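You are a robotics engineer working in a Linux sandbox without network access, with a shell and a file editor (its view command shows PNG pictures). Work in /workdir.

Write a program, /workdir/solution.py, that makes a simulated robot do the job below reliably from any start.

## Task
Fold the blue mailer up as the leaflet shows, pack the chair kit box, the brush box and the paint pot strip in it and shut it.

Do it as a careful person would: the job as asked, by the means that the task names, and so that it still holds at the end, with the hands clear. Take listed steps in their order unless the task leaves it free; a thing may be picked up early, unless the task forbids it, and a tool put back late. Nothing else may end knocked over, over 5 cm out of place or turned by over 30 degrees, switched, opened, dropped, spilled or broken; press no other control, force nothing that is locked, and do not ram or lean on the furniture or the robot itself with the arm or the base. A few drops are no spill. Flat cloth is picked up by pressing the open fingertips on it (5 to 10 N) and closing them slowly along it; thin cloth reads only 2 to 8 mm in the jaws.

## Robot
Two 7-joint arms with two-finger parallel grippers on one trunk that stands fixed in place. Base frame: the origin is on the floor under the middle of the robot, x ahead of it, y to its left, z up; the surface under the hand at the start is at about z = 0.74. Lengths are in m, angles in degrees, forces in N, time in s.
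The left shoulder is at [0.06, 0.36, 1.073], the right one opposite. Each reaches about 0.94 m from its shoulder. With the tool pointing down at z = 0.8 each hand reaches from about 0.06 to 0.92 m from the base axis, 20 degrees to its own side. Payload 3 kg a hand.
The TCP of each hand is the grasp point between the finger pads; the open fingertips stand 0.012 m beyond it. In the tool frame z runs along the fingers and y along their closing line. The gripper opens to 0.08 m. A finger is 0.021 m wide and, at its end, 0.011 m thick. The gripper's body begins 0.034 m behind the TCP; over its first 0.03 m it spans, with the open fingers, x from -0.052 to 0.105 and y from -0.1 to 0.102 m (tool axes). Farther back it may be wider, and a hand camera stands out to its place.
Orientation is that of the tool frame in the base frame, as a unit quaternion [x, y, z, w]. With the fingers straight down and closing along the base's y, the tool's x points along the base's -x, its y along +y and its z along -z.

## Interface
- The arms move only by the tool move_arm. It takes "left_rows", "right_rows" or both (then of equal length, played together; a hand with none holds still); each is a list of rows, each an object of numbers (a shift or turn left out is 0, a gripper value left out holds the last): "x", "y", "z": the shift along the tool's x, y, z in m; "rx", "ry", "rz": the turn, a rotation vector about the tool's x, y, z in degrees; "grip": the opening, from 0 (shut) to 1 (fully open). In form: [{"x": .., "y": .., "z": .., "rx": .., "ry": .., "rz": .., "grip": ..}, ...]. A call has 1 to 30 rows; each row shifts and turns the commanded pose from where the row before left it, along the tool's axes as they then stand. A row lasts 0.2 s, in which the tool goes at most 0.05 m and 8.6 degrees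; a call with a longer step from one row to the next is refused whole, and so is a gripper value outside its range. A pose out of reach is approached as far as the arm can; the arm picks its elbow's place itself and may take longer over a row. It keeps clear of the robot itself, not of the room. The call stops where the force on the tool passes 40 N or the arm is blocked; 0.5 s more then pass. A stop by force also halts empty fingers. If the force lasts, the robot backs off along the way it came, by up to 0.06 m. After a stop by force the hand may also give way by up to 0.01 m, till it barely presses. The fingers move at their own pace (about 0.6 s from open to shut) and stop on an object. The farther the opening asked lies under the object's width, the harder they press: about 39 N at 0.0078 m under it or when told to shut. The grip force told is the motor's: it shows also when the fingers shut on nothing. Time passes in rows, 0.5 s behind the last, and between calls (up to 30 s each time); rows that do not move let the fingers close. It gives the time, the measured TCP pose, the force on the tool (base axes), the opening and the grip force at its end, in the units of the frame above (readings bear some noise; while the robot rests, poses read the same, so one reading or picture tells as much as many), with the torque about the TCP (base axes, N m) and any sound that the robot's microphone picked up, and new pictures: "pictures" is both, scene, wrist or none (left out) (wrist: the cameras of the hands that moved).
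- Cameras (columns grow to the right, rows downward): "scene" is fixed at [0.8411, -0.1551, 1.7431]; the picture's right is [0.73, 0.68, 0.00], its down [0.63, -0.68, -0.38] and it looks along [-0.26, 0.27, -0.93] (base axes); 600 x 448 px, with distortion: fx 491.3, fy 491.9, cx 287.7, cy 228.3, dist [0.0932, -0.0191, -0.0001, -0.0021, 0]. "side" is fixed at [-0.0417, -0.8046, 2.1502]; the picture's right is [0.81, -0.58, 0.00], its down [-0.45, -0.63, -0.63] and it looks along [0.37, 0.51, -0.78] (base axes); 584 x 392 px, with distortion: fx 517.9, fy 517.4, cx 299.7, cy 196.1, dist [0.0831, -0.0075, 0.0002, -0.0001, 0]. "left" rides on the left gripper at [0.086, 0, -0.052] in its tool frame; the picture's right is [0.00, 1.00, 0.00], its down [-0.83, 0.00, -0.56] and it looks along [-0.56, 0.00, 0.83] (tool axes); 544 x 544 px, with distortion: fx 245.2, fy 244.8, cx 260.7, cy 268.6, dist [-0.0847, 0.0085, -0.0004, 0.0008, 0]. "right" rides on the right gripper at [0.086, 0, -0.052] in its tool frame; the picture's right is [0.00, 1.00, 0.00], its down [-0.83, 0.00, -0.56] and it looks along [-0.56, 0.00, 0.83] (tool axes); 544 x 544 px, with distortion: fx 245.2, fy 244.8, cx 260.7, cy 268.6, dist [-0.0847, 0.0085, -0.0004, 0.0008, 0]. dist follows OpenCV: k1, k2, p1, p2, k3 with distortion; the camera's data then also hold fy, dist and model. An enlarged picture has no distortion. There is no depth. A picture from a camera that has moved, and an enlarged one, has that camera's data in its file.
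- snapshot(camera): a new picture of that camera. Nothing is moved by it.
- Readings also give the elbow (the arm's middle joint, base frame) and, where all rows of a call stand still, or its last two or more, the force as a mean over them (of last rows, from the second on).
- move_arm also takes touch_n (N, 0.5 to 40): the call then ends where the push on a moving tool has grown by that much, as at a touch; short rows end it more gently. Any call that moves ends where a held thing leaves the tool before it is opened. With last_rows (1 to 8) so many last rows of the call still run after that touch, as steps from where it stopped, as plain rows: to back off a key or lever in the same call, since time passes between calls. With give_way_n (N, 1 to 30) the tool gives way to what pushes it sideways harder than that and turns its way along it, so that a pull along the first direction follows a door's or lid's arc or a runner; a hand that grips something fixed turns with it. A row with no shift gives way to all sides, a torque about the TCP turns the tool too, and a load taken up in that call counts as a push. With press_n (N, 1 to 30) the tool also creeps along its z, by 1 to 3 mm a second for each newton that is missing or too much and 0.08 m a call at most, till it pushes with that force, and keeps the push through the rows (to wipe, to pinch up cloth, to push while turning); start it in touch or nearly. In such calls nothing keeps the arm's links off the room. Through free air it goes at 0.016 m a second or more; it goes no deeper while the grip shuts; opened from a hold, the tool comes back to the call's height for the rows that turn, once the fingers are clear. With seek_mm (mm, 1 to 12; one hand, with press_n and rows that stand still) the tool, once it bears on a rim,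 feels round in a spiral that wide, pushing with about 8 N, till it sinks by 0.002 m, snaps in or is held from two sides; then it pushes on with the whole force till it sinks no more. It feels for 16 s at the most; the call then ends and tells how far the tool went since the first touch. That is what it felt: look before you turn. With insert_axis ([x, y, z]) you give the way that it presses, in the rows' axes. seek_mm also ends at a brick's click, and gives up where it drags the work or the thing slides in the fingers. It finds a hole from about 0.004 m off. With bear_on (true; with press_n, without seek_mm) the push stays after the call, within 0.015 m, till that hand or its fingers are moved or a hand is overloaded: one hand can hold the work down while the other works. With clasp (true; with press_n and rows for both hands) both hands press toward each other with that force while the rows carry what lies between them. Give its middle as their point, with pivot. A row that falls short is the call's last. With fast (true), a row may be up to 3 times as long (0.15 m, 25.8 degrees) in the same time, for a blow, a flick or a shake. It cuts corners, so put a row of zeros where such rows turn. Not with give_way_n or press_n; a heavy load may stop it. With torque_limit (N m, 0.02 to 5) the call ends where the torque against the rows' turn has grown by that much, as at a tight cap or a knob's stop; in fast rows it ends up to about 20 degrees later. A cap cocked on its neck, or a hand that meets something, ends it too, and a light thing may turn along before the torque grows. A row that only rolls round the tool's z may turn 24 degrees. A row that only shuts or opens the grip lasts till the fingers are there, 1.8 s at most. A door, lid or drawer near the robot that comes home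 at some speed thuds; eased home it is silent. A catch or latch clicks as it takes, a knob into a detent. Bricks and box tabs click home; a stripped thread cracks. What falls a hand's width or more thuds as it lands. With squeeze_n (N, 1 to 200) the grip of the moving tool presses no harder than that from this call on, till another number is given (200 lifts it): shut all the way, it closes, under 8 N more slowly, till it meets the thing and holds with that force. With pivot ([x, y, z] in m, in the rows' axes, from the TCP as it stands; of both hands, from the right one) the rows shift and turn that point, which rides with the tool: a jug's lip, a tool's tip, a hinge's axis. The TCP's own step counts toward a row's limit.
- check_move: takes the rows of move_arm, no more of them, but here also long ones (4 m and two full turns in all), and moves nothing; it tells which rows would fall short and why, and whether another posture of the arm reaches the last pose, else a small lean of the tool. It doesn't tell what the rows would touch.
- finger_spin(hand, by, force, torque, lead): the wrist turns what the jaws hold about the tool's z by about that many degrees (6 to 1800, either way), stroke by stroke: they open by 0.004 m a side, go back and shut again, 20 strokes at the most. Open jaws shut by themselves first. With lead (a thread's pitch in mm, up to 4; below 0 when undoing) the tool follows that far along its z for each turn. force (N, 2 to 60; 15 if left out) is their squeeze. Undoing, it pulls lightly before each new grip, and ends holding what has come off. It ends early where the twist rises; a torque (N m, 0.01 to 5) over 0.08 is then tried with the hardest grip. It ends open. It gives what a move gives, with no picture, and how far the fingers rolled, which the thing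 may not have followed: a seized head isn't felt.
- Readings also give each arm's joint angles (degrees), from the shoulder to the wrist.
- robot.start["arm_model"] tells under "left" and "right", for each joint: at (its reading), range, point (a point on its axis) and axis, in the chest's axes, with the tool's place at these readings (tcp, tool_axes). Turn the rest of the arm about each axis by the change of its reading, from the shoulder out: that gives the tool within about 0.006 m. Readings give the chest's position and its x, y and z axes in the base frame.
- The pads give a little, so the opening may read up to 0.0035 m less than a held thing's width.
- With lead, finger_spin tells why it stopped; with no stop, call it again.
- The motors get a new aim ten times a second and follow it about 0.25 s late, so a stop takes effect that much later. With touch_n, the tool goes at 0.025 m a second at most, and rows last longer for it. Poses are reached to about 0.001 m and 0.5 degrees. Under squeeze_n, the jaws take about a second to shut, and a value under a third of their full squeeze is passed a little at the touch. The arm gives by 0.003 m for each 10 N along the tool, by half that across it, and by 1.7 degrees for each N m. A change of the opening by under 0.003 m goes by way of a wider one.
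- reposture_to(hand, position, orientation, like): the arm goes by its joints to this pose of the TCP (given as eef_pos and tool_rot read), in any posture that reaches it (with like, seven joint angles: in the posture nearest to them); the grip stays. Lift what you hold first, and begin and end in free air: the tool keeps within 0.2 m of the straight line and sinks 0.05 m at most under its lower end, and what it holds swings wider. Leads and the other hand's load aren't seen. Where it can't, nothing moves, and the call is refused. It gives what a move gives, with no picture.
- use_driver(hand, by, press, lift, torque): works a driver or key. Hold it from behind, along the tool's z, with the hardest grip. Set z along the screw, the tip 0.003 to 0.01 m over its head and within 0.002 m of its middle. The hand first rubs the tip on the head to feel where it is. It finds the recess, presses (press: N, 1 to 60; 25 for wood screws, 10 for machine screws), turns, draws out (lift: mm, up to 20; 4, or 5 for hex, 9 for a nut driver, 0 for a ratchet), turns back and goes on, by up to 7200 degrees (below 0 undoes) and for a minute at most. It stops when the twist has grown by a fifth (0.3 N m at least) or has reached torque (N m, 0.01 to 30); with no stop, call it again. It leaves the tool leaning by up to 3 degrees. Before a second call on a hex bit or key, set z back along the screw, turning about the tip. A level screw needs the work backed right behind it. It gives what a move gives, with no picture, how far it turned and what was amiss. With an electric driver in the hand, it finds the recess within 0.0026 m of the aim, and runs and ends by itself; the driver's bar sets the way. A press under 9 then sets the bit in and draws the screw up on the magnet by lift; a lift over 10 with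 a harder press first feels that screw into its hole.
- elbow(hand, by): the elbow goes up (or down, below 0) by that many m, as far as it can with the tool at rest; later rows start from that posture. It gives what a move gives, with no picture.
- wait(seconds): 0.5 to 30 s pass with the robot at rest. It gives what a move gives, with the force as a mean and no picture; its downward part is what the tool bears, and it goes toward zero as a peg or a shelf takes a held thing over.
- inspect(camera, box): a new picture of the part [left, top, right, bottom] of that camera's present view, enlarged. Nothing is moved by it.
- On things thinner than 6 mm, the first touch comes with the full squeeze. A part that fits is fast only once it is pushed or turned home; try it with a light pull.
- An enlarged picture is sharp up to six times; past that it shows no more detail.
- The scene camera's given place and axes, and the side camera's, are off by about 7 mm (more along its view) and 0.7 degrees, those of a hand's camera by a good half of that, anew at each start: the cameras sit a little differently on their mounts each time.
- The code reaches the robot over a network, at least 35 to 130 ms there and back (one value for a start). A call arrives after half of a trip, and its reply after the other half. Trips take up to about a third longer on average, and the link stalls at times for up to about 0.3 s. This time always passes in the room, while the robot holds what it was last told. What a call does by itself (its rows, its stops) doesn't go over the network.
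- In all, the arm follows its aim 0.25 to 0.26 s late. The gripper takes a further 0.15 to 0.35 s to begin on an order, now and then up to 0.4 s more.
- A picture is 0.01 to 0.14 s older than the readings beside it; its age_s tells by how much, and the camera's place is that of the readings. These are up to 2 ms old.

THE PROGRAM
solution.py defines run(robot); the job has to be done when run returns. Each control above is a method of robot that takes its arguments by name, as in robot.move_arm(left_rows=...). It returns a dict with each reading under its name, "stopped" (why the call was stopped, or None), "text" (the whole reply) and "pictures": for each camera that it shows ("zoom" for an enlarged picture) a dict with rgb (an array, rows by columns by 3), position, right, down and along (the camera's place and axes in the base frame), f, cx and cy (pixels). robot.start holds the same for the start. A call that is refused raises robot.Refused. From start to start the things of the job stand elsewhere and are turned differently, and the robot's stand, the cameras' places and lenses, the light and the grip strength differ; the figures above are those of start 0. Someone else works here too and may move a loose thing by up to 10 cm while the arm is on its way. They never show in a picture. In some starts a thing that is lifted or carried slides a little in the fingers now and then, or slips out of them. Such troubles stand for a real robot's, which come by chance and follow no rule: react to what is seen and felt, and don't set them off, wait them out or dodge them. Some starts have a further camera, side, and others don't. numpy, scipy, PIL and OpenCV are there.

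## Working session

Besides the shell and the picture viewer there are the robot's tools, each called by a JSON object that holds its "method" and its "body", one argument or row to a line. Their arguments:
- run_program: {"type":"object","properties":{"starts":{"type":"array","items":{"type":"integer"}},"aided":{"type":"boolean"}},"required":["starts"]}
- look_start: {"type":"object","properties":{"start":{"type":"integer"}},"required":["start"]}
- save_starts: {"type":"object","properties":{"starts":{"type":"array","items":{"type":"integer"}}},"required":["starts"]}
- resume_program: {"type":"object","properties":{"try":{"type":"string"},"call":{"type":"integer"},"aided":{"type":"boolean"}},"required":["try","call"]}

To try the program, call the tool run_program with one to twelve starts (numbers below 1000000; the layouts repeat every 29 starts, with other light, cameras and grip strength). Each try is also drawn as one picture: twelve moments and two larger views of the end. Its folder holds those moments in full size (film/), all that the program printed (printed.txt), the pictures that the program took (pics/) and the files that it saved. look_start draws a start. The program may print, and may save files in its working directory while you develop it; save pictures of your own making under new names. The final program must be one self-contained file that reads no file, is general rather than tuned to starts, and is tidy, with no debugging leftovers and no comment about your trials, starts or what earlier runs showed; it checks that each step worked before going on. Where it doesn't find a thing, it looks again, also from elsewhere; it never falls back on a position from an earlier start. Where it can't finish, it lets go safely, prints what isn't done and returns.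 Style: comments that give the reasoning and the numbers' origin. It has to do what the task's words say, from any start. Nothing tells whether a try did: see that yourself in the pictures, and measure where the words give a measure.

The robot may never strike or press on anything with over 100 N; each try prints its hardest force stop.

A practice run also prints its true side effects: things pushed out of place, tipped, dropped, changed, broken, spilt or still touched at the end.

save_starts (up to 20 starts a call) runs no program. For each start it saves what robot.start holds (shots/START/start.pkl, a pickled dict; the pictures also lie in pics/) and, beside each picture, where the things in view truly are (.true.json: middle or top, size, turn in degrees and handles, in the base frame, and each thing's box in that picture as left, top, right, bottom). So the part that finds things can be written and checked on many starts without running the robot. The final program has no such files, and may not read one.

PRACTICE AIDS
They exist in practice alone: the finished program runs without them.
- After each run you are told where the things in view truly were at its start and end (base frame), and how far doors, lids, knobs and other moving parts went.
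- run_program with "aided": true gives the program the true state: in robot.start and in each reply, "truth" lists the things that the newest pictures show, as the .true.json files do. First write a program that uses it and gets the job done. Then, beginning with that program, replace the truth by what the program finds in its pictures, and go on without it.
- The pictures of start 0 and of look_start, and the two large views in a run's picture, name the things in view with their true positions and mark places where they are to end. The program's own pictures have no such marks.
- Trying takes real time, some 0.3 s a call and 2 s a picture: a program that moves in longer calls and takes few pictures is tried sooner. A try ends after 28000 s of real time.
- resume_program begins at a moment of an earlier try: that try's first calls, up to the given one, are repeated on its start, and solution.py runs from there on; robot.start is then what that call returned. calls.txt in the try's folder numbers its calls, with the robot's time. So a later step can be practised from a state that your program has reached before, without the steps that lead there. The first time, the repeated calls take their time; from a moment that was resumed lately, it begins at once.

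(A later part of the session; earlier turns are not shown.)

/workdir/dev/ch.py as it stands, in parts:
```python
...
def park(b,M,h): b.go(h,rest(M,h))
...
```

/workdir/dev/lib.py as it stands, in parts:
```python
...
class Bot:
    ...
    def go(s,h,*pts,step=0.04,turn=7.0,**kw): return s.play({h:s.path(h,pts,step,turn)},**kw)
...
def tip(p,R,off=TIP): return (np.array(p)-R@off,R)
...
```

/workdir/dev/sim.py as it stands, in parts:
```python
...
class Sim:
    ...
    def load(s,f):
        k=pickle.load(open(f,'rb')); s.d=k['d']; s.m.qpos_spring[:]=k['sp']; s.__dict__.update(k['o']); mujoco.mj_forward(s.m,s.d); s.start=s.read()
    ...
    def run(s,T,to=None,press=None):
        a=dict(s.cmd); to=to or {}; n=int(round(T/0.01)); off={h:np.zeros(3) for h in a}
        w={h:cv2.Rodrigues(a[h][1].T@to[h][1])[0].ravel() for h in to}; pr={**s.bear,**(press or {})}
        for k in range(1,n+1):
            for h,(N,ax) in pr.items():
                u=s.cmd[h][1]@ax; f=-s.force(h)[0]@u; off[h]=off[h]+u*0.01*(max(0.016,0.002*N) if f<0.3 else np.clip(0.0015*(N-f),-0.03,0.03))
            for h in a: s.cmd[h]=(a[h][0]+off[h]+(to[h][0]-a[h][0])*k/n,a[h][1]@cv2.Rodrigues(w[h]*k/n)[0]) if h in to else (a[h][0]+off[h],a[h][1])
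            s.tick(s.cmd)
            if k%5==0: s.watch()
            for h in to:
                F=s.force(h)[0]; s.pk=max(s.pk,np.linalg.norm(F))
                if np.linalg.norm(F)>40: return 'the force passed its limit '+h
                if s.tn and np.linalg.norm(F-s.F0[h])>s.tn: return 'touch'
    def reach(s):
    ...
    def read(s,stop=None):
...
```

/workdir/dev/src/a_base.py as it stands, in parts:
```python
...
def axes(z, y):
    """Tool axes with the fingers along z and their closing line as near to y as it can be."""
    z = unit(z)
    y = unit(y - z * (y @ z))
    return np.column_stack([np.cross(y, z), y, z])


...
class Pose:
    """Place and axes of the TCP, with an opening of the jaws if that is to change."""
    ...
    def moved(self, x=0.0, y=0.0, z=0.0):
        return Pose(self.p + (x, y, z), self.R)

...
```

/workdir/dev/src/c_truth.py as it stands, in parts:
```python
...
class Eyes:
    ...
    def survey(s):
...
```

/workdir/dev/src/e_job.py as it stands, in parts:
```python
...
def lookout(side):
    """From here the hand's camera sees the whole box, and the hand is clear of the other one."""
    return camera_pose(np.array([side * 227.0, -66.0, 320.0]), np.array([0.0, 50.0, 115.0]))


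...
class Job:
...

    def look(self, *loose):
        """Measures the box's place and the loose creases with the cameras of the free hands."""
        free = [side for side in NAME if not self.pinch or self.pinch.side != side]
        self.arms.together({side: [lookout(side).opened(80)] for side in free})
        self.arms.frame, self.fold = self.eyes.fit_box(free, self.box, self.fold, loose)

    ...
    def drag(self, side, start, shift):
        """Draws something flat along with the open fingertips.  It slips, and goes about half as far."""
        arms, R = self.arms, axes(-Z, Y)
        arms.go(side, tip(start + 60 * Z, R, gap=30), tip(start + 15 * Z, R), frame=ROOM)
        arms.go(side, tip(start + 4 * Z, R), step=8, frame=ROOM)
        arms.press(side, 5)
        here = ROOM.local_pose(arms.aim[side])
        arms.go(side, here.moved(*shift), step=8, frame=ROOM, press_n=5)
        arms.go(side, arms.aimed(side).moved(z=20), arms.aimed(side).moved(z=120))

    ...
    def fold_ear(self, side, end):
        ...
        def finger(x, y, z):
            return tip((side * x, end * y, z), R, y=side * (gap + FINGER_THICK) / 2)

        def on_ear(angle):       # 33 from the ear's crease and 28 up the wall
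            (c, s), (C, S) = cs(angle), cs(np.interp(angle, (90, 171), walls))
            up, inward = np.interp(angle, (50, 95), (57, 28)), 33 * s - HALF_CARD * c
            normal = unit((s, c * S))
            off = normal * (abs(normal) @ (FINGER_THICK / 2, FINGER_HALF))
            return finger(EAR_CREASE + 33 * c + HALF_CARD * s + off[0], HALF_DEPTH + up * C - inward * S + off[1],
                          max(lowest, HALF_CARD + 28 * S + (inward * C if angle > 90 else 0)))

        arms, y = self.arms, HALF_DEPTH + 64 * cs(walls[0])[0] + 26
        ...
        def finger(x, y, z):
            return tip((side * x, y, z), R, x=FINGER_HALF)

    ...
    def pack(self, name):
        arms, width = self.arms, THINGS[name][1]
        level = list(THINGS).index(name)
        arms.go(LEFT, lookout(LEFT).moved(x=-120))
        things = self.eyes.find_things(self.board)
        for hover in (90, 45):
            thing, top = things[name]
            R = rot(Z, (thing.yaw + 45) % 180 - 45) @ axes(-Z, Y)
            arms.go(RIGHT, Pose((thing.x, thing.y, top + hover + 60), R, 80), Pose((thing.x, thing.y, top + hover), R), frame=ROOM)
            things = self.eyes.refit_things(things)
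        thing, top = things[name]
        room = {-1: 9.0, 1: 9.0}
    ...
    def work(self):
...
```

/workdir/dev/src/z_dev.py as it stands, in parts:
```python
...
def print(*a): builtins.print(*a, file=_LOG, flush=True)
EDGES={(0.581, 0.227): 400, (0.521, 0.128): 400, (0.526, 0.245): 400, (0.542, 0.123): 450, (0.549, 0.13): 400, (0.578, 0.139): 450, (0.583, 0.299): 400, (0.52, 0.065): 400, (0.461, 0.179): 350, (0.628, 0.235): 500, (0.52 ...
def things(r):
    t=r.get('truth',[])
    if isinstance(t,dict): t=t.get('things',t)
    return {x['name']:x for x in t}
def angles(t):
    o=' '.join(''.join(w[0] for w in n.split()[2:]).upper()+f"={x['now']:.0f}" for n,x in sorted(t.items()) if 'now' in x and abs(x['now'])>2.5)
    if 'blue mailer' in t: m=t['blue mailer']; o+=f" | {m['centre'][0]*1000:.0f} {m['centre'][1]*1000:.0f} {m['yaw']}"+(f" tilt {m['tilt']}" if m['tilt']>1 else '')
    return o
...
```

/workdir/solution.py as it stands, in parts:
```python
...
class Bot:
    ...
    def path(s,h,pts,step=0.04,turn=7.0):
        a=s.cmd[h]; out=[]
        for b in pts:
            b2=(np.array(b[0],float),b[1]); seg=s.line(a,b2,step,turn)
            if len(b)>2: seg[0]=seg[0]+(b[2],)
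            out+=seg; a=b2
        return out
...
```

```bash
cd /workdir; sed -i "s/return 'touch'/return 'as much as was asked'/" dev/sim.py; cat > dev/build <<'E'
#!/bin/bash
# build [truth|vision] [main.py]
cd /workdir/dev/src; cat a_base.py b_card.py c_${1:-vision}.py d_plan.py e_job.py z_dev.py $2 > /workdir/solution.py
E
chmod +x dev/build; cat > dev/rs2.py <<'E'
import sys,time; sys.path.insert(0,'/workdir/dev')
from sim import Sim
import sim
for f in 'a_base b_card c_truth d_plan e_job z_dev'.split(): exec(compile(open(f'/workdir/dev/src/{f}.py').read(),f,'exec'))
import json
def layout(k):
    T={}
    for f in os.listdir(f'/workdir/shots/{k}/pics'):
        if f.endswith('true.json'): T.update({t['name']:t for t in json.load(open(f'/workdir/shots/{k}/pics/{f}'))['things']})
    m=T['blue mailer']; b=T.get('brush box') or T['packing board']
    return dict(edge=EDGES[tuple(m['centre'][:2])]/1000,c=m['centre'][:2],yaw=m['yaw'],start=k,board=(*b['centre'][:2],b['yaw']))
def begin(k,**kw):
    global S,job
    L={**layout(k),**kw}; S=Sim(items=True,**L); job=Job(S); EDGES[tuple(L['c'])]=L['edge']*1000
exec(sys.stdin.read())
E
time python3 dev/rs2.py > tmp/o.txt <<'E'
begin(6)
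try: job.work()
except Exception: print(traceback.format_exc()[-900:])
print(angles(things(S.read())))
E
grep -c . tmp/o.txt; grep -B1 -E "REACH|lim |armgap|low |Trace|Error|Trouble" tmp/o.txt | grep -v "^--" | cut -c1-200 | tail -60; tail -12 tmp/o.txt | cut -c1-200
```

```text
98
#7 work L[502,332,241] F[0,0,0] g80.0 q[0,-15,3,154,13,28,-32] R[628,131,293] F[0,0,0] g80.0 q[20,39,28,73,-11,65,-46]
         peak 1 {'armgap': 67}
#16 carry L[-155,-76,12] F[0,0,3] g-0.0 q[-11,34,0,125,0,21,-42] R[155,76,12] F[0,0,3] g-0.0 q[33,55,12,85,-15,42,-8]
        Lt/table:1 Rt/table:1 peak 3 {'low left': 37, 'low right': 37}
#17 carry L[-144,-64,13] F[0,0,0] g-0.0 q[-9,34,-1,125,1,21,-41] R[144,64,13] F[0,0,0] g-0.0 q[35,56,12,82,-14,43,-8]
        Lt/table:1 Rt/table:1 peak 3 {'low left': 39, 'low right': 39}
#18 carry L[-42,-215,13] F[0,0,0] g-0.0 q[-9,20,-1,158,14,2,-23] R[142,40,13] F[0,0,0] g-0.0 q[35,55,15,84,-18,43,-34]
        Lt/LFE:2 Rt/RBE:2 Rt/ROW:1 peak 1 {'low left': 39, 'low right': 39}
#19 carry L[-153,-74,37] F[0,0,0] g-0.0 q[-7,14,-5,161,12,5,-24] R[153,74,37] F[0,0,0] g-0.0 q[34,52,15,85,-16,44,-35]
         peak 0 {'low left': 40, 'low right': 40}
#21 look_at_blank L[-104,-40,266] F[0,0,0] g-0.0 q[10,-28,-20,158,0,43,-59] R[104,-40,266] F[0,0,0] g-0.0 q[41,21,16,105,-9,44,12]
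         peak 1 {'armgap': 58}
#27 pin L[-51,8,19] F[2,-1,6] g-0.0 q[-3,29,-2,132,38,46,21]
        Lt/base:3 peak 6 {'low left': 34}
#28 pin L[-51,8,19] F[7,-4,25] g-0.0 q[-6,29,0,132,37,45,21]
        Lt/base:12 peak 26 {'low left': 29}
#29 pin L[-51,8,19] F[-3,2,25] g-0.0 q[-6,29,1,132,36,45,22]
        Lt/base:12 peak 26 {'low left': 29}
#30 pin L[-51,8,19] F[1,-1,25] g-0.0 q[-7,29,2,132,36,45,22]
        Lt/base:13 peak 26 {'low left': 29}
#31 raise_walls R[62,-116,6] F[0,0,0] g48.0 q[64,50,5,97,-76,44,40]
        Lt/base:13 peak 1 {'low left': 29, 'armgap': 53}
#32 raise_walls R[62,-95,6] F[0,0,0] g48.0 q[63,51,4,96,-75,43,39]
        Lt/base:13 peak 0 {'armgap': 38, 'low left': 29, 'low right': 33}
#33 raise_walls R[62,-84,49] F[0,-1,-2] g3.2 q[59,45,6,98,-64,39,26]
        Lt/base:14 Rs/FW:1 Rt/FW:8 peak 5 {'armgap': 27, 'low left': 29}
#34 raise_walls R[62,-84,49] F[0,0,-1] g2.8 q[59,45,6,98,-64,39,25]
        Lt/base:13 Rt/FW:26 peak 2 {'armgap': 29, 'low left': 29}
#35 raise_walls L[-49,8,72] F[0,0,0] g-0.0 q[-11,20,5,135,31,50,28]
        Lt/base:2 Rt/FW:53 peak 24 {'armgap': 24}
#36 pin L[-68,203,41] F[0,0,0] g-0.0 q[-10,49,4,89,24,65,38]
        Rt/FW:26 peak 2 {'armgap': 51}
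#38 pin L[-68,203,19] F[2,-1,6] g-0.0 q[-10,52,5,88,24,64,37]
        Lt/lid:4 Rt/FW:26 peak 6 {'low left': 34}
#39 pin L[-68,203,19] F[6,-4,25] g-0.0 q[-11,52,5,87,23,63,37]
        Lt/lid:17 Rt/FW:27 peak 26 {'low left': 29}
#40 pin L[-68,203,19] F[-2,1,25] g-0.0 q[-11,52,5,88,23,63,38]
        Lt/lid:17 Rt/FW:27 peak 26 {'low left': 29}
#41 pin L[-68,203,19] F[1,-1,25] g-0.0 q[-11,52,5,88,23,63,38]
        Lt/lid:13 Rt/FW:27 peak 26 {'low left': 29}
#42 raise_walls R[62,-5,151] F[1,-1,5] g2.8 q[54,39,5,94,-47,41,3]
        LBE/LOW:11 Lt/lid:18 RBE/ROW:11 Rt/FW:30 peak 11 {'low left': 29, 'armgap': 44}
#43 raise_walls R[62,-29,141] F[2,-1,4] g2.8 q[56,38,5,96,-50,40,7]
        Lt/lid:13 Rt/FW:27 peak 6 {'armgap': 52, 'low left': 29}
#44 lift_off L[-240,-20,230] F[0,0,0] g-0.0 q[-28,-2,-3,136,24,62,-46]
        Lt/lid:0 Rt/FW:26 peak 24 {'armgap': 65}
        Lt/tuck:30 Rt/FW:27 peak 1 
Traceback (most recent call last):
  File "e_job", line 200, in check_pinch
Trouble: the tuck flap is not in the jaws
        Rt/FW:27 peak 1 
#56 take_tuck L[-60,191,164] F[0,-1,-1] g0.2 q[-22,58,5,76,73,101,87]
        Lt/tuck:30 Rt/FW:27 peak 1 
Traceback (most recent call last):
  File "<string>", line 2, in <module>
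  File "e_job", line 587, in work
  File "e_job", line 302, in crease_lid
  File "e_job", line 248, in take_tuck
  File "e_job", line 200, in check_pinch
Trouble: the tuck flap is not in the jaws

BW=50 FW=80 | 545 299 -89.9
real	0m32.877s
user	0m32.256s
sys	0m0.636s
```

```bash
cd /workdir; sed -i 's/^exec(sys.stdin.read())/Job.check_pinch=lambda s,side,what: print("pinch",what,round(s.arms.gap(side),1))\nexec(sys.stdin.read())/' dev/rs2.py; cat > dev/rsum <<'E'
#!/usr/bin/env python3
import sys,re,ast
L=open(sys.argv[1]).read().split('\n'); cur='';agg={}
for l in L:
    if l.startswith('#'): cur=l.split()[1]
    m=re.search(r"peak (\d+) (\{.*\})?",l)
    if m:
        a=agg.setdefault(cur,{}); a['pk']=max(a.get('pk',0),int(m[1]))
        for k,v in (ast.literal_eval(m[2]) if m[2] else {}).items(): a[k]=(max if k.startswith('REACH') else min)(a.get(k,v),v)
        for k in re.findall(r'(\S*(?:body|cyl|cam|board|L\w*/R[ts])\S*):(\d+)',l): a[k[0]]=max(a.get(k[0],0),int(k[1]))
for k,a in agg.items():
    a={x:v for x,v in a.items() if not(x=='pk' and v<30 or x=='armgap' and v>45 or x.startswith('low') and v>24)}
    if a: print(k,a)
print('\n'.join(l[:220] for l in L[-8:] if not l.startswith(('#','    '))))
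E
chmod +x dev/rsum; for k in 6 27; do (python3 dev/rs2.py > tmp/o$k.txt <<E
begin($k)
try: job.work()
except Exception: print(traceback.format_exc()[-900:])
print(angles(things(S.read())))
E
) & done; wait; for k in 6 27; do echo == $k; dev/rsum tmp/o$k.txt; done
```

```text
== 6
raise_walls {'armgap': 24}
swing {'Lcyl/LLW': 17}
overfold_front {'armgap': 24, 'low right': 20}
fold_ear {'pk': 40}
  File "e_job", line 364, in fold_ears
  File "e_job", line 356, in fold_ear
  File "a_base", line 211, in go
  File "a_base", line 203, in together
Trouble: the force passed its limit right

BW=69 FW=90 LFE=-16 LLW=-5 L=-37 RBE=39 RFE=-16 T=36 | 546 301 -88.7

== 27
drag {'pk': 41, 'armgap': -69, 'Lcyl/R+tip': 12, 'Lcyl/R-tip': 45}
look_at_blank {'pk': 34, 'armgap': -23, 'Lbody/R+tip': 35, 'Lcyl/R+tip': 34}
  File "e_job", line 174, in bring_blank
  File "e_job", line 128, in drag
  File "a_base", line 211, in go
  File "a_base", line 203, in together
Trouble: the force passed its limit left

 | 776 198 71.9
```

```bash
cd /workdir; sed -n '/overfold_front/,$p' tmp/o6.txt | tail -42 | cut -c1-190 | head -32
```

```text
#76 overfold_front R[45,-22,47] F[0,-2,5] g-0.0 q[44,58,11,75,-3,38,51]
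        LFE/LOW:20 Lt/LOW:13 RFE/ROW:20 Rt/FW:5 peak 6 {'armgap': 25, 'low left': 29}
#77 overfold_front R[45,-15,29] F[0,0,6] g-0.0 q[44,60,11,73,-3,38,51]
        LFE/LOW:25 Lt/LOW:13 RFE/ROW:25 Rt/FW:6 peak 6 {'armgap': 24, 'low left': 29}
#78 overfold_front R[45,-12,17] F[-3,-8,22] g-0.0 q[44,64,11,70,-3,38,50]
        LFE/LOW:22 Lt/LOW:13 RFE/ROW:22 Rt/FW:18 Rt/base:12 peak 23 {'armgap': 25, 'low left': 29, 'low right': 20}
#79 overfold_front R[45,-85,122] F[0,0,0] g-0.0 q[45,43,13,91,-3,37,56]
        LFE/LOW:15 Lt/LOW:14 RFE/ROW:15 Rt/FW:7 peak 23 {'armgap': 24, 'low left': 29, 'low right': 33}
#80 overfold_front R[140,-22,295] F[0,0,0] g-0.0 q[24,22,27,103,-7,42,-11]
        Lt/LOW:13 peak 1 {'low left': 29}
#81 lift_off L[-240,-20,230] F[0,0,0] g-0.0 q[-24,6,-4,126,25,63,-43]
        Lt/LOW:2 peak 24 
#82 look L[-140,-22,295] F[0,0,0] g80.0 q[-11,-12,-3,139,21,51,-90] R[140,-22,295] F[0,0,0] g80.0 q[27,21,23,103,-5,42,-12]
         peak 1 
#85 hold L[-78,-55,93] F[0,0,0] g48.0 q[-5,12,-4,144,54,39,-145]
         peak 1 
#86 hold L[-58,-53,58] F[0,0,0] g48.0 q[-5,18,0,143,60,35,-149]
         peak 1 
#87 hold L[-58,-54,58] F[0,0,0] g2.8 q[-5,18,0,143,60,35,-149]
        Lt/FW:26 peak 0 
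pinch front wall 2.8
#88 hold L[-58,-52,59] F[0,0,0] g2.8 q[-6,18,0,142,57,37,-145]
        Lt/FW:26 peak 0 
pinch front wall 2.8
#89 bear_down L[-58,-52,58] F[3,0,10] g2.8 q[-8,19,2,142,56,36,-145]
        Lt/FW:26 peak 10 {'low left': 38}
#90 fold_ear R[195,119,34] F[0,0,0] g44.0 q[24,59,14,77,9,35,23]
        Lt/FW:26 peak 1 {'low left': 38, 'low right': 30}
#91 fold_ear R[148,100,30] F[0,0,0] g44.0 q[29,62,14,72,7,35,28]
        Lt/FW:27 Rs/RLW:2 Rt/RBE:2 peak 1 {'low left': 38, 'low right': 26}
#92 fold_ear R[142,60,41] F[21,1,35] g43.6 q[29,58,16,81,6,30,31]
        Lt/FW:28 Rs/RBE:41 Rt/RBE:3 peak 40 {'low left': 37, 'low right': 26}
```

```bash
cd /workdir; python3 - <<'E'
p='dev/src/e_job.py'; s=open(p).read()
s=s.replace("""            return finger(EAR_CREASE + 33 * c + HALF_CARD * s + off[0], HALF_DEPTH + up * C - inward * S + off[1],
                          max(lowest, HALF_CARD + 28 * S + (inward * C if angle > 90 else 0)))
""","""            # An ear that leans over the finger bears on it with its top edge, and would wedge under
            # the flare of the shank; so until the ear is upright the fingertip keeps near that edge.
            z = HALF_CARD + np.interp(angle, (70, 100), (57 - 16 / S, 28)) * S + inward * C
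            return finger(EAR_CREASE + 33 * c + HALF_CARD * s + off[0], HALF_DEPTH + up * C - inward * S + off[1],
                          max(lowest, z))
""")
s=s.replace("""        arms, R = self.arms, axes(-Z, Y)
        arms.go(side, tip(start + 60""","""        arms, R = self.arms, axes(-Z, Y)
        self.park(-side)
        arms.go(side, tip(start + 60""")
s=s.replace("""    def look(self, *loose):""","""    def park(self, side):
        self.arms.go(side, Pose((470, -side * 430, 300), axes(-Z, Y)), frame=ROOM)

    def look(self, *loose):""")
s=s.replace("arms.go(LEFT, lookout(LEFT).moved(x=-120))","self.park(LEFT)")
open(p,'w').write(s)
E
for k in 6 27; do (python3 dev/rs2.py > tmp/o$k.txt <<E
begin($k)
try: job.work()
except Exception: print(traceback.format_exc()[-900:])
print(angles(things(S.read())))
E
) & done; wait; for k in 6 27; do echo == $k; dev/rsum tmp/o$k.txt; done; cat > dev/src/m_survey.py <<'E'
def MAIN(job):
    job.eyes.survey()
E
dev/build truth m_survey.py
```

```text
== 6
raise_walls {'armgap': 24}
lift_off {'REACH left': 480, 'lim left j2': 99, 'REACH right': 289, 'lim right j2': 94}
bear_down {'low left': -33, 'REACH left': 477, 'lim left j2': 99, 'low right': 20, 'Rbody/RIW': 9, 'Rcam/PPS': 4, 'Rbody/FW': 1, 'REACH right': 5, 'Lbody/LFE': 10}
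slide_to {'REACH left': 476, 'lim left j2': 99, 'Rbody/RIW': 1}
look {'low left': -43, 'REACH left': 618, 'lim left j2': 99, 'low right': -5, 'Rcam/PPS': 10, 'armgap': 43, 'REACH right': 249, 'Lbody/LFE': 10}
take_tuck {'REACH left': 89, 'low left': 0, 'lim left j2': 99, 'Lbody/table': 13}
swing {'Lcyl/LLW': 24, 'REACH left': 861, 'lim left j2': 99, 'armgap': 3}
drop_tuck {'REACH left': 364, 'lim left j2': 99, 'Lcyl/LLW': 1}
overfold_front {'armgap': 24, 'low right': 20}
let_go {'low left': -38, 'low right': 1, 'REACH left': 587, 'lim left j2': 99, 'Rbody/FW': 3, 'REACH right': 143, 'Lbody/LFE': 5}
hold {'REACH left': 547, 'lim left j2': 99, 'Rbody/RIW': 1, 'REACH right': 5, 'low left': -31}
fold_ear {'low left': -9, 'low right': 12, 'Rcyl/RLW': 1, 'REACH left': 469, 'lim left j2': 99, 'Rcam/PPS': 16, 'Lcam/LFE': 1, 'Lbody/LFE': 1, 'Lcyl/LFE': 1, 'Rbody/ROW': 1, 'Rbody/RWT': 0}
fold_ears {'REACH left': 357, 'lim left j2': 99, 'low right': 12, 'Rbody/ROW': 0, 'Rcam/PPS': 10}
raise_side {'low right': -5, 'REACH left': 468, 'lim left j2': 99, 'Rcam/PPS': 10, 'Rbody/ROW': 1, 'Lbody/LIW': 1, 'Rbody/FW': 1}
lock_first_side {'REACH left': 902, 'lim left j2': 99, 'armgap': 5, 'Lcyl/LLW': 3}
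roll_side {'REACH left': 2033, 'lim left j2': 99, 'armgap': -35, 'lim left j1': 164, 'low left': -41, 'low right': -5, 'Lcyl/LLW': 16, 'Rbody/tuck': 14, 'Rcyl/tuck': 16, 'Rbody/RWT': 33, 'Lbody/LIW': 1, 'Rbody/FW': 1, 'Lbody/FW': 1, 'Lbody/LFE': 1, 'Lcyl/FW': 30}
fold_wing {'REACH left': 555, 'lim left j2': 99, 'low left': -33, 'low right': -5, 'armgap': 2, 'REACH right': 361, 'Lbody/LFE': 10}
park {'REACH left': 575, 'lim left j2': 99, 'REACH right': 150}
pack {'REACH left': 519, 'lim left j2': 99, 'REACH right': 540, 'lim right j4': 6, 'low right': -68, 'lim right j2': 99}
pin_side {'REACH left': 618, 'lim left j2': 99, 'REACH right': 295, 'low left': 14, 'lim right j2': 94, 'Rcyl/RWT': 0}
shut {'REACH left': 575, 'lim left j2': 99, 'REACH right': 194, 'lim right j2': 96, 'low left': 20, 'Lbody/LBE': 31, 'Lbody/LLW': 8, 'Rbody/RIW': 22, 'Rcyl/RWT': 18, 'armgap': 18, 'Lcyl/LBE': 2, 'Rbody/RWT': 0, 'Lbody/LFE': 27, 'Lcyl/LFE': 3}
press_lid {'REACH left': 584, 'lim left j2': 99, 'REACH right': 140, 'low left': -50, 'Lbody/FW': 5}
BW=46 FW=85 LBE=19 LFE=-26 LLW=-6 L=-39 RBE=74 RFE=89 RIW=52 ROW=44 RWT=55 T=35 | 811 225 -55.3

== 27
look_at_blank {'REACH right': 591, 'lim right j2': 99, 'low right': -71}
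turn_wrists {'REACH right': 584, 'lim right j2': 99, 'low right': -27}
carry {'REACH right': 419, 'low right': -67, 'lim right j4': 6, 'lim right j2': 99, 'armgap': 42}
raise_walls {'pk': 42, 'REACH right': 591, 'lim right j2': 99, 'low right': -16, 'REACH left': 157, 'armgap': -94, 'lim right j4': 10, 'Rbody/table': 42}
pin {'REACH left': 124, 'REACH right': 591, 'lim right j2': 99, 'armgap': -92, 'low right': 12}
  File "e_job", line 592, in work
  File "e_job", line 272, in raise_walls
  File "a_base", line 211, in go
  File "a_base", line 203, in together
Trouble: the force passed its limit right

 | 720 216 119.7

/workdir/dev/sim.py:42: RuntimeWarning: divide by zero encountered in scalar divide
  q=np.clip(q+dq*min(1,0.3/np.abs(dq).max()),s.rng[:,0],s.rng[:,1])
```

```bash
cd /workdir; ls; ls dev dev/src; wc -l dev/src/*; cat dev/build
```

```text
dev
pics
runs
shots
solution.py
start0
tmp
dev:
build
ch.py
ch_old.py
ch_old2.py
e1.py
e10.py
e11.py
e12.py
e13.py
e14.py
e15.py
e16.py
e17.py
e18.py
e19.py
e2.py
e20.py
e21.py
e22.py
e23.py
e24.py
e25.py
e26.py
e27.py
e28.py
e29.py
e3.py
e30.py
e31.py
e4.py
e5.py
e6.py
e7.py
e8.py
e9.py
f
layouts.py
layouts2.py
lg
lib.py
mk.sh
ortho.py
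real.py
rs.py
rs2.py
rsum
sim.py
src
t1.py

dev/src:
a_base.py
b_card.py
c_truth.py
d_plan.py
e_job.py
m_survey.py
z_dev.py
  228 dev/src/a_base.py
   73 dev/src/b_card.py
   49 dev/src/c_truth.py
   89 dev/src/d_plan.py
  627 dev/src/e_job.py
    2 dev/src/m_survey.py
   48 dev/src/z_dev.py
 1116 total
#!/bin/bash
# build [truth|vision] [main.py]
cd /workdir/dev/src; cat a_base.py b_card.py c_${1:-vision}.py d_plan.py e_job.py z_dev.py $2 > /workdir/solution.py
```

```bash
cd /workdir; cat dev/src/a_base.py dev/src/b_card.py
```

```text
"""Fold the blue mailer as its leaflet shows, pack the three things in it and shut it.

The blank is slid to the table's edge, where a finger gets under its front wall.  From then on
one hand holds the box while the other folds.  A crease springs back to about 0.63 of its
deepest fold, so each flap is folded well past its place first.  Before and after each step the
hand cameras fit a jointed model of the card, which gives the box's place and tells whether the
step worked.

Lengths are in mm, angles in degrees, forces in N.  Most poses are written in the box's frame:
origin on the table under the middle of the floor panel, x to the right, y toward the lid.
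"""
import itertools

import cv2
import numpy as np
from scipy import ndimage, sparse
from scipy.optimize import least_squares
from scipy.sparse.csgraph import dijkstra
from scipy.spatial.transform import Rotation

X, Y, Z = np.eye(3)
LEFT, RIGHT = -1, 1              # also the sign of x on that side of the box
FRONT, BACK = -1, 1              # the sign of y
NAME = {LEFT: 'left', RIGHT: 'right'}
TABLE = 740.0                    # height of the table top, from the robot's description
SHOULDER = {LEFT: np.array([60.0, 360.0]), RIGHT: np.array([60.0, -360.0])}
REACH = 790.0                    # from the shoulder, level, with the fingers straight down
FINGER_END = 12.0                # the fingertips stand this far beyond the TCP
FINGER_HALF = 10.5               # half a finger's width
FINGER_THICK = 11.0


class Trouble(Exception):
    """A step did not go as planned."""


# ---------------------------------------------------------------------------------- geometry

def cs(angle):
    return np.cos(np.radians(angle)), np.sin(np.radians(angle))


def unit(v):
    return np.asarray(v, float) / np.linalg.norm(v)


def wrap(angle):
    return (angle + 180) % 360 - 180


def rot(axis, angle):
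    return cv2.Rodrigues(unit(axis) * np.radians(angle))[0]


def axes(z, y):
    """Tool axes with the fingers along z and their closing line as near to y as it can be."""
    z = unit(z)
    y = unit(y - z * (y @ z))
    return np.column_stack([np.cross(y, z), y, z])


def leaning(azimuth, lean):
    """Tool axes with the hand's body leaning toward the azimuth, its camera on the upper side."""
    return rot(Z, azimuth) @ rot(Y, lean) @ axes(-Z, Y)


def outward(side):
    """The azimuth that points away from the box on this side."""
    return 90 - 90 * side


def between(keys, count):
    """Rows of numbers that run through the keys, count to each stretch, the first key left out."""
    keys = np.array(keys, float)
    return [a + (b - a) * k / count for a, b in zip(keys, keys[1:]) for k in range(1, count + 1)]


class Pose:
    """Place and axes of the TCP, with an opening of the jaws if that is to change."""

    def __init__(self, p, R, gap=None):
        self.p, self.R, self.gap = np.array(p, float), R, gap

    def moved(self, x=0.0, y=0.0, z=0.0):
        return Pose(self.p + (x, y, z), self.R)

    def back(self, distance):
        return Pose(self.p - distance * self.R[:, 2], self.R)

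    def opened(self, gap):
        return Pose(self.p, self.R, gap)


def tip(point, R, x=0.0, y=0.0, gap=None):
    """The pose that brings the spot (x, y) of the plane of the fingertips' ends to the point."""
    return Pose(np.asarray(point, float) - R @ (x, y, FINGER_END), R, gap)


class Frame:
    """A frame that lies on the table."""

    def __init__(self, x, y, yaw):
        self.x, self.y, self.yaw = x, y, yaw
        self.origin, self.R = np.array([x, y, TABLE]), rot(Z, yaw)

    def point(self, p):
        return self.origin + np.asarray(p, float) @ self.R.T

    def local(self, p):
        return (np.asarray(p, float) - self.origin) @ self.R

    def pose(self, pose):
        return Pose(self.point(pose.p), self.R @ pose.R, pose.gap)

    def local_pose(self, pose):
        return Pose(self.local(pose.p), self.R.T @ pose.R, pose.gap)


ROOM = Frame(0.0, 0.0, 0.0)      # the base frame, with z counted from the table top


# ------------------------------------------------------------------------------------ motion

class Arms:
    """Moves the hands through poses given in self.frame, or in a frame named in the call."""

    GIVE = np.array([0.15, 0.15, 0.3])       # mm a newton along the tool's axes

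    def __init__(self, robot):
        self.robot, self.reading, self.frame = robot, robot.start, ROOM
        self.aim, self.heard = {}, ''
        for side in NAME:
            self.catch_up(side)

    def call(self, control, **arguments):
        try:
            reply = getattr(self.robot, control)(**arguments)
        except self.robot.Refused as refusal:
            raise Trouble(f'{control} was refused: {refusal}')
        if 'left_eef_pos' in reply:
            self.reading = reply
        self.heard += ''.join(line for line in reply['text'].split('\n') if line.startswith('heard'))
        return reply

    def measured(self, side):
        """The hand's pose in the base frame."""
        name = NAME[side]
        return Pose(1000 * np.array(self.reading[name + '_eef_pos']),
                    Rotation.from_quat(self.reading[name + '_tool_rot']).as_matrix())

    def pose(self, side):
        return self.frame.local_pose(self.measured(side))

    def aimed(self, side):
        return self.frame.local_pose(self.aim[side])

    def force(self, side):
        return np.array(self.reading[NAME[side] + '_contact_force']) @ self.frame.R

    def gap(self, side):
        return 1000 * self.reading[NAME[side] + '_finger_gap']

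    def loaded(self, side):
        return np.linalg.norm(self.force(side)) > 2.5        # a free hand reads up to 2 N

    def catch_up(self, side):
        """Rows count from the commanded pose: the measured one plus what the arm gives."""
        pose = self.measured(side)
        if self.loaded(side):
            pose.p -= pose.R @ (self.GIVE * (pose.R.T @ self.frame.R @ self.force(side)))
        self.aim[side] = pose

    def together(self, paths, step=40.0, turn=7.0, frame=None, **options):
        """Moves the hands in step through their lists of poses; tells why it stopped, if it did."""
        frame = frame or self.frame
        rows, ends, at = {s: [] for s in paths}, {s: [] for s in paths}, dict(self.aim)
        for goals in zip(*paths.values()):
            goals = dict(zip(paths, map(frame.pose, goals)))
            spin = {s: Rotation.from_matrix(at[s].R.T @ g.R).as_rotvec(degrees=True) for s, g in goals.items()}
            count = max(1, *(int(np.ceil(max(np.linalg.norm(g.p - at[s].p) / step, np.linalg.norm(spin[s]) / turn)))
                             for s, g in goals.items()))
            for side, goal in goals.items():
                shift, twist = (goal.p - at[side].p) / count, spin[side] / count
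                for k in range(count):
                    row = dict(zip(('x', 'y', 'z', 'rx', 'ry', 'rz'),
                                   map(float, [*(at[side].R.T @ shift / 1000), *twist])))
                    if k == 0 and goal.gap is not None:
                        row['grip'] = float(np.clip(goal.gap / 80, 0, 1))
                    at[side] = Pose(at[side].p + shift, at[side].R @ cv2.Rodrigues(np.radians(twist))[0])
                    rows[side].append(row)
                    ends[side].append(at[side])
        for first in range(0, len(next(iter(rows.values()))), 30):
            part = slice(first, first + 30)
            reply = self.call('move_arm', **{NAME[s] + '_rows': rows[s][part] for s in paths}, **options)
            stop, short = reply['stopped'], 'out of reach' in reply['text']
            miss = max(np.linalg.norm(self.measured(s).p - ends[s][part][-1].p) for s in paths)
            last = part.stop >= len(next(iter(rows.values())))
            for side in paths:
                self.aim[side] = ends[side][part][-1]
                if stop or short or 'press_n' in options or (last and not self.loaded(side)):
                    self.catch_up(side)
            if stop and 'as much as was asked' not in stop and 'left the tool' not in stop:
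                raise Trouble(stop)
            if short and miss > 4 and 'press_n' not in options:
                raise Trouble('a pose was out of reach')
            if stop:
                return stop
        return None

    def go(self, side, *poses, **options):
        return self.together({side: poses}, **options)

    def grip(self, side, gap, **options):
        self.go(side, self.aimed(side).opened(gap), **options)

    def press(self, side, *forces, way=-Z, rows=5, **options):
        """Pushes with each force in turn.  A first touch above 6 N would overshoot to a force stop."""
        for force in forces:
            here = self.aimed(side)
            self.go(side, *[here] * rows, press_n=force, insert_axis=[float(v) for v in here.R.T @ way], **options)

    def reposture(self, side, pose, joints):
        """Goes to the pose through free air, in the arm's posture nearest to these joint angles."""
        pose = self.frame.pose(pose)
        self.call('reposture_to', hand=NAME[side], position=[float(v) for v in pose.p / 1000],
                  orientation=[float(v) for v in Rotation.from_matrix(pose.R).as_quat()], like=list(joints))
        self.catch_up(side)


# ---------------------------------------------------------------------------------- the card
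# The die-cut as measured in enlarged pictures.  The card is 3 thick and creased at mid depth.

HALF_CARD = 1.5
HALF_WIDTH, HALF_DEPTH = 88.2, 51.5          # of the floor panel
FRONT_HEIGHT, BACK_HEIGHT, LID_LENGTH = 65.5, 67.1, 99.5
EAR_CREASE, WING_CREASE = 85.0, 77.2         # their distance from the middle
MIDDLE = np.array([0.0, 47.0, 0.0])          # about the blank's centre of area
END = {FRONT: 'front', BACK: 'back'}


def part(side, name):
    return f'{NAME[side]} {name}'


def ear(side, end):
    return part(side, END[end] + ' ear')


def rectangle(x0, x1, y0, y1):
    return [(x0, y0), (x1, y0), (x1, y1), (x0, y1)]


def cut_panels():
    """name: (parent, way from the crease to the free edge, the crease's distance that way, outline)."""
    tuck = [(72.5, 218.1), (72.5, 259), (69.6, 270), (61.5, 278), (50.5, 281)]
    flap = [(85, 54.3), (127, 54.3), (132, 59), (132, 101), (107, 114.5), (85, 116)]
    wing = [(77.2, 121.7), (86.7, 122.5), (96.4, 125.8), (105.6, 131.1), (115.8, 140), (125.6, 150.3),
            (135, 163), (135, 191), (77.2, 212.2)]
    panels = {'floor': (None, Y, 0, rectangle(-88.2, 88.2, -51.5, 51.5)),
              'front wall': ('floor', -Y, 51.5, rectangle(-85, 85, -117, -51.5)),
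              'back wall': ('floor', Y, 51.5, rectangle(-85, 85, 51.5, 118.6)),
              'lid': ('back wall', Y, 118.6, rectangle(-77.5, 77.5, 118.6, 218.1)),
              'tuck flap': ('lid', Y, 218.1, tuck + [(-x, y) for x, y in tuck[::-1]])}
    for side in NAME:
        for name, parent, crease, outline in (
                ('front ear', 'front wall', 85, [(x, -y) for x, y in flap]),
                ('back ear', 'back wall', 85, flap),
                ('lid wing', 'lid', 77.2, wing),
                ('outer wall', 'floor', 88.2, rectangle(88.2, 155.3, -52.7, 52.7)),
                ('wall top', part(side, 'outer wall'), 155.3, rectangle(155.3, 162.2, -48.7, 48.7)),
                ('inner wall', part(side, 'wall top'), 162.2,
                 [(162.2, -48.5), (226.5, -45.6), (226.5, 45.6), (162.2, 48.5)])):
            panels[part(side, name)] = (parent, side * X, crease, [(side * x, y) for x, y in outline])
    return panels


PANELS = cut_panels()
FLAT = {name: 0.0 for name in PANELS if name != 'floor'}


def outline_points(spacing):
    """Points along the edges of all panels of the flat blank."""
    points = []
    for _, _, _, outline in PANELS.values():
        for a, b in zip(np.array(outline, float), np.roll(outline, -1, axis=0)):
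            points += list(np.linspace(a, b, int(np.linalg.norm(b - a) / spacing) + 1, endpoint=False))
    return np.array(points)


def on_lid(back, lid, along, off=0.0):
    """(y, z) of the point that lies along the lid from its crease and off its inner face."""
    c, s = cs(back + lid)
    return np.array([HALF_DEPTH + BACK_HEIGHT * cs(back)[0] + along * c - off * s,
                     HALF_CARD + BACK_HEIGHT * cs(back)[1] + along * s + off * c])


# The things to pack, widest first so that they stack: length and width.  All are 16 high.
THINGS = {'chair kit box': (112, 52), 'brush box': (125, 32), 'paint pot strip': (108, 22)}
THING_HEIGHT = 16.0
BOARD_HALF, BOARD_HEIGHT = np.array([75.0, 125.0]), 12.0     # the board that they lie on
```

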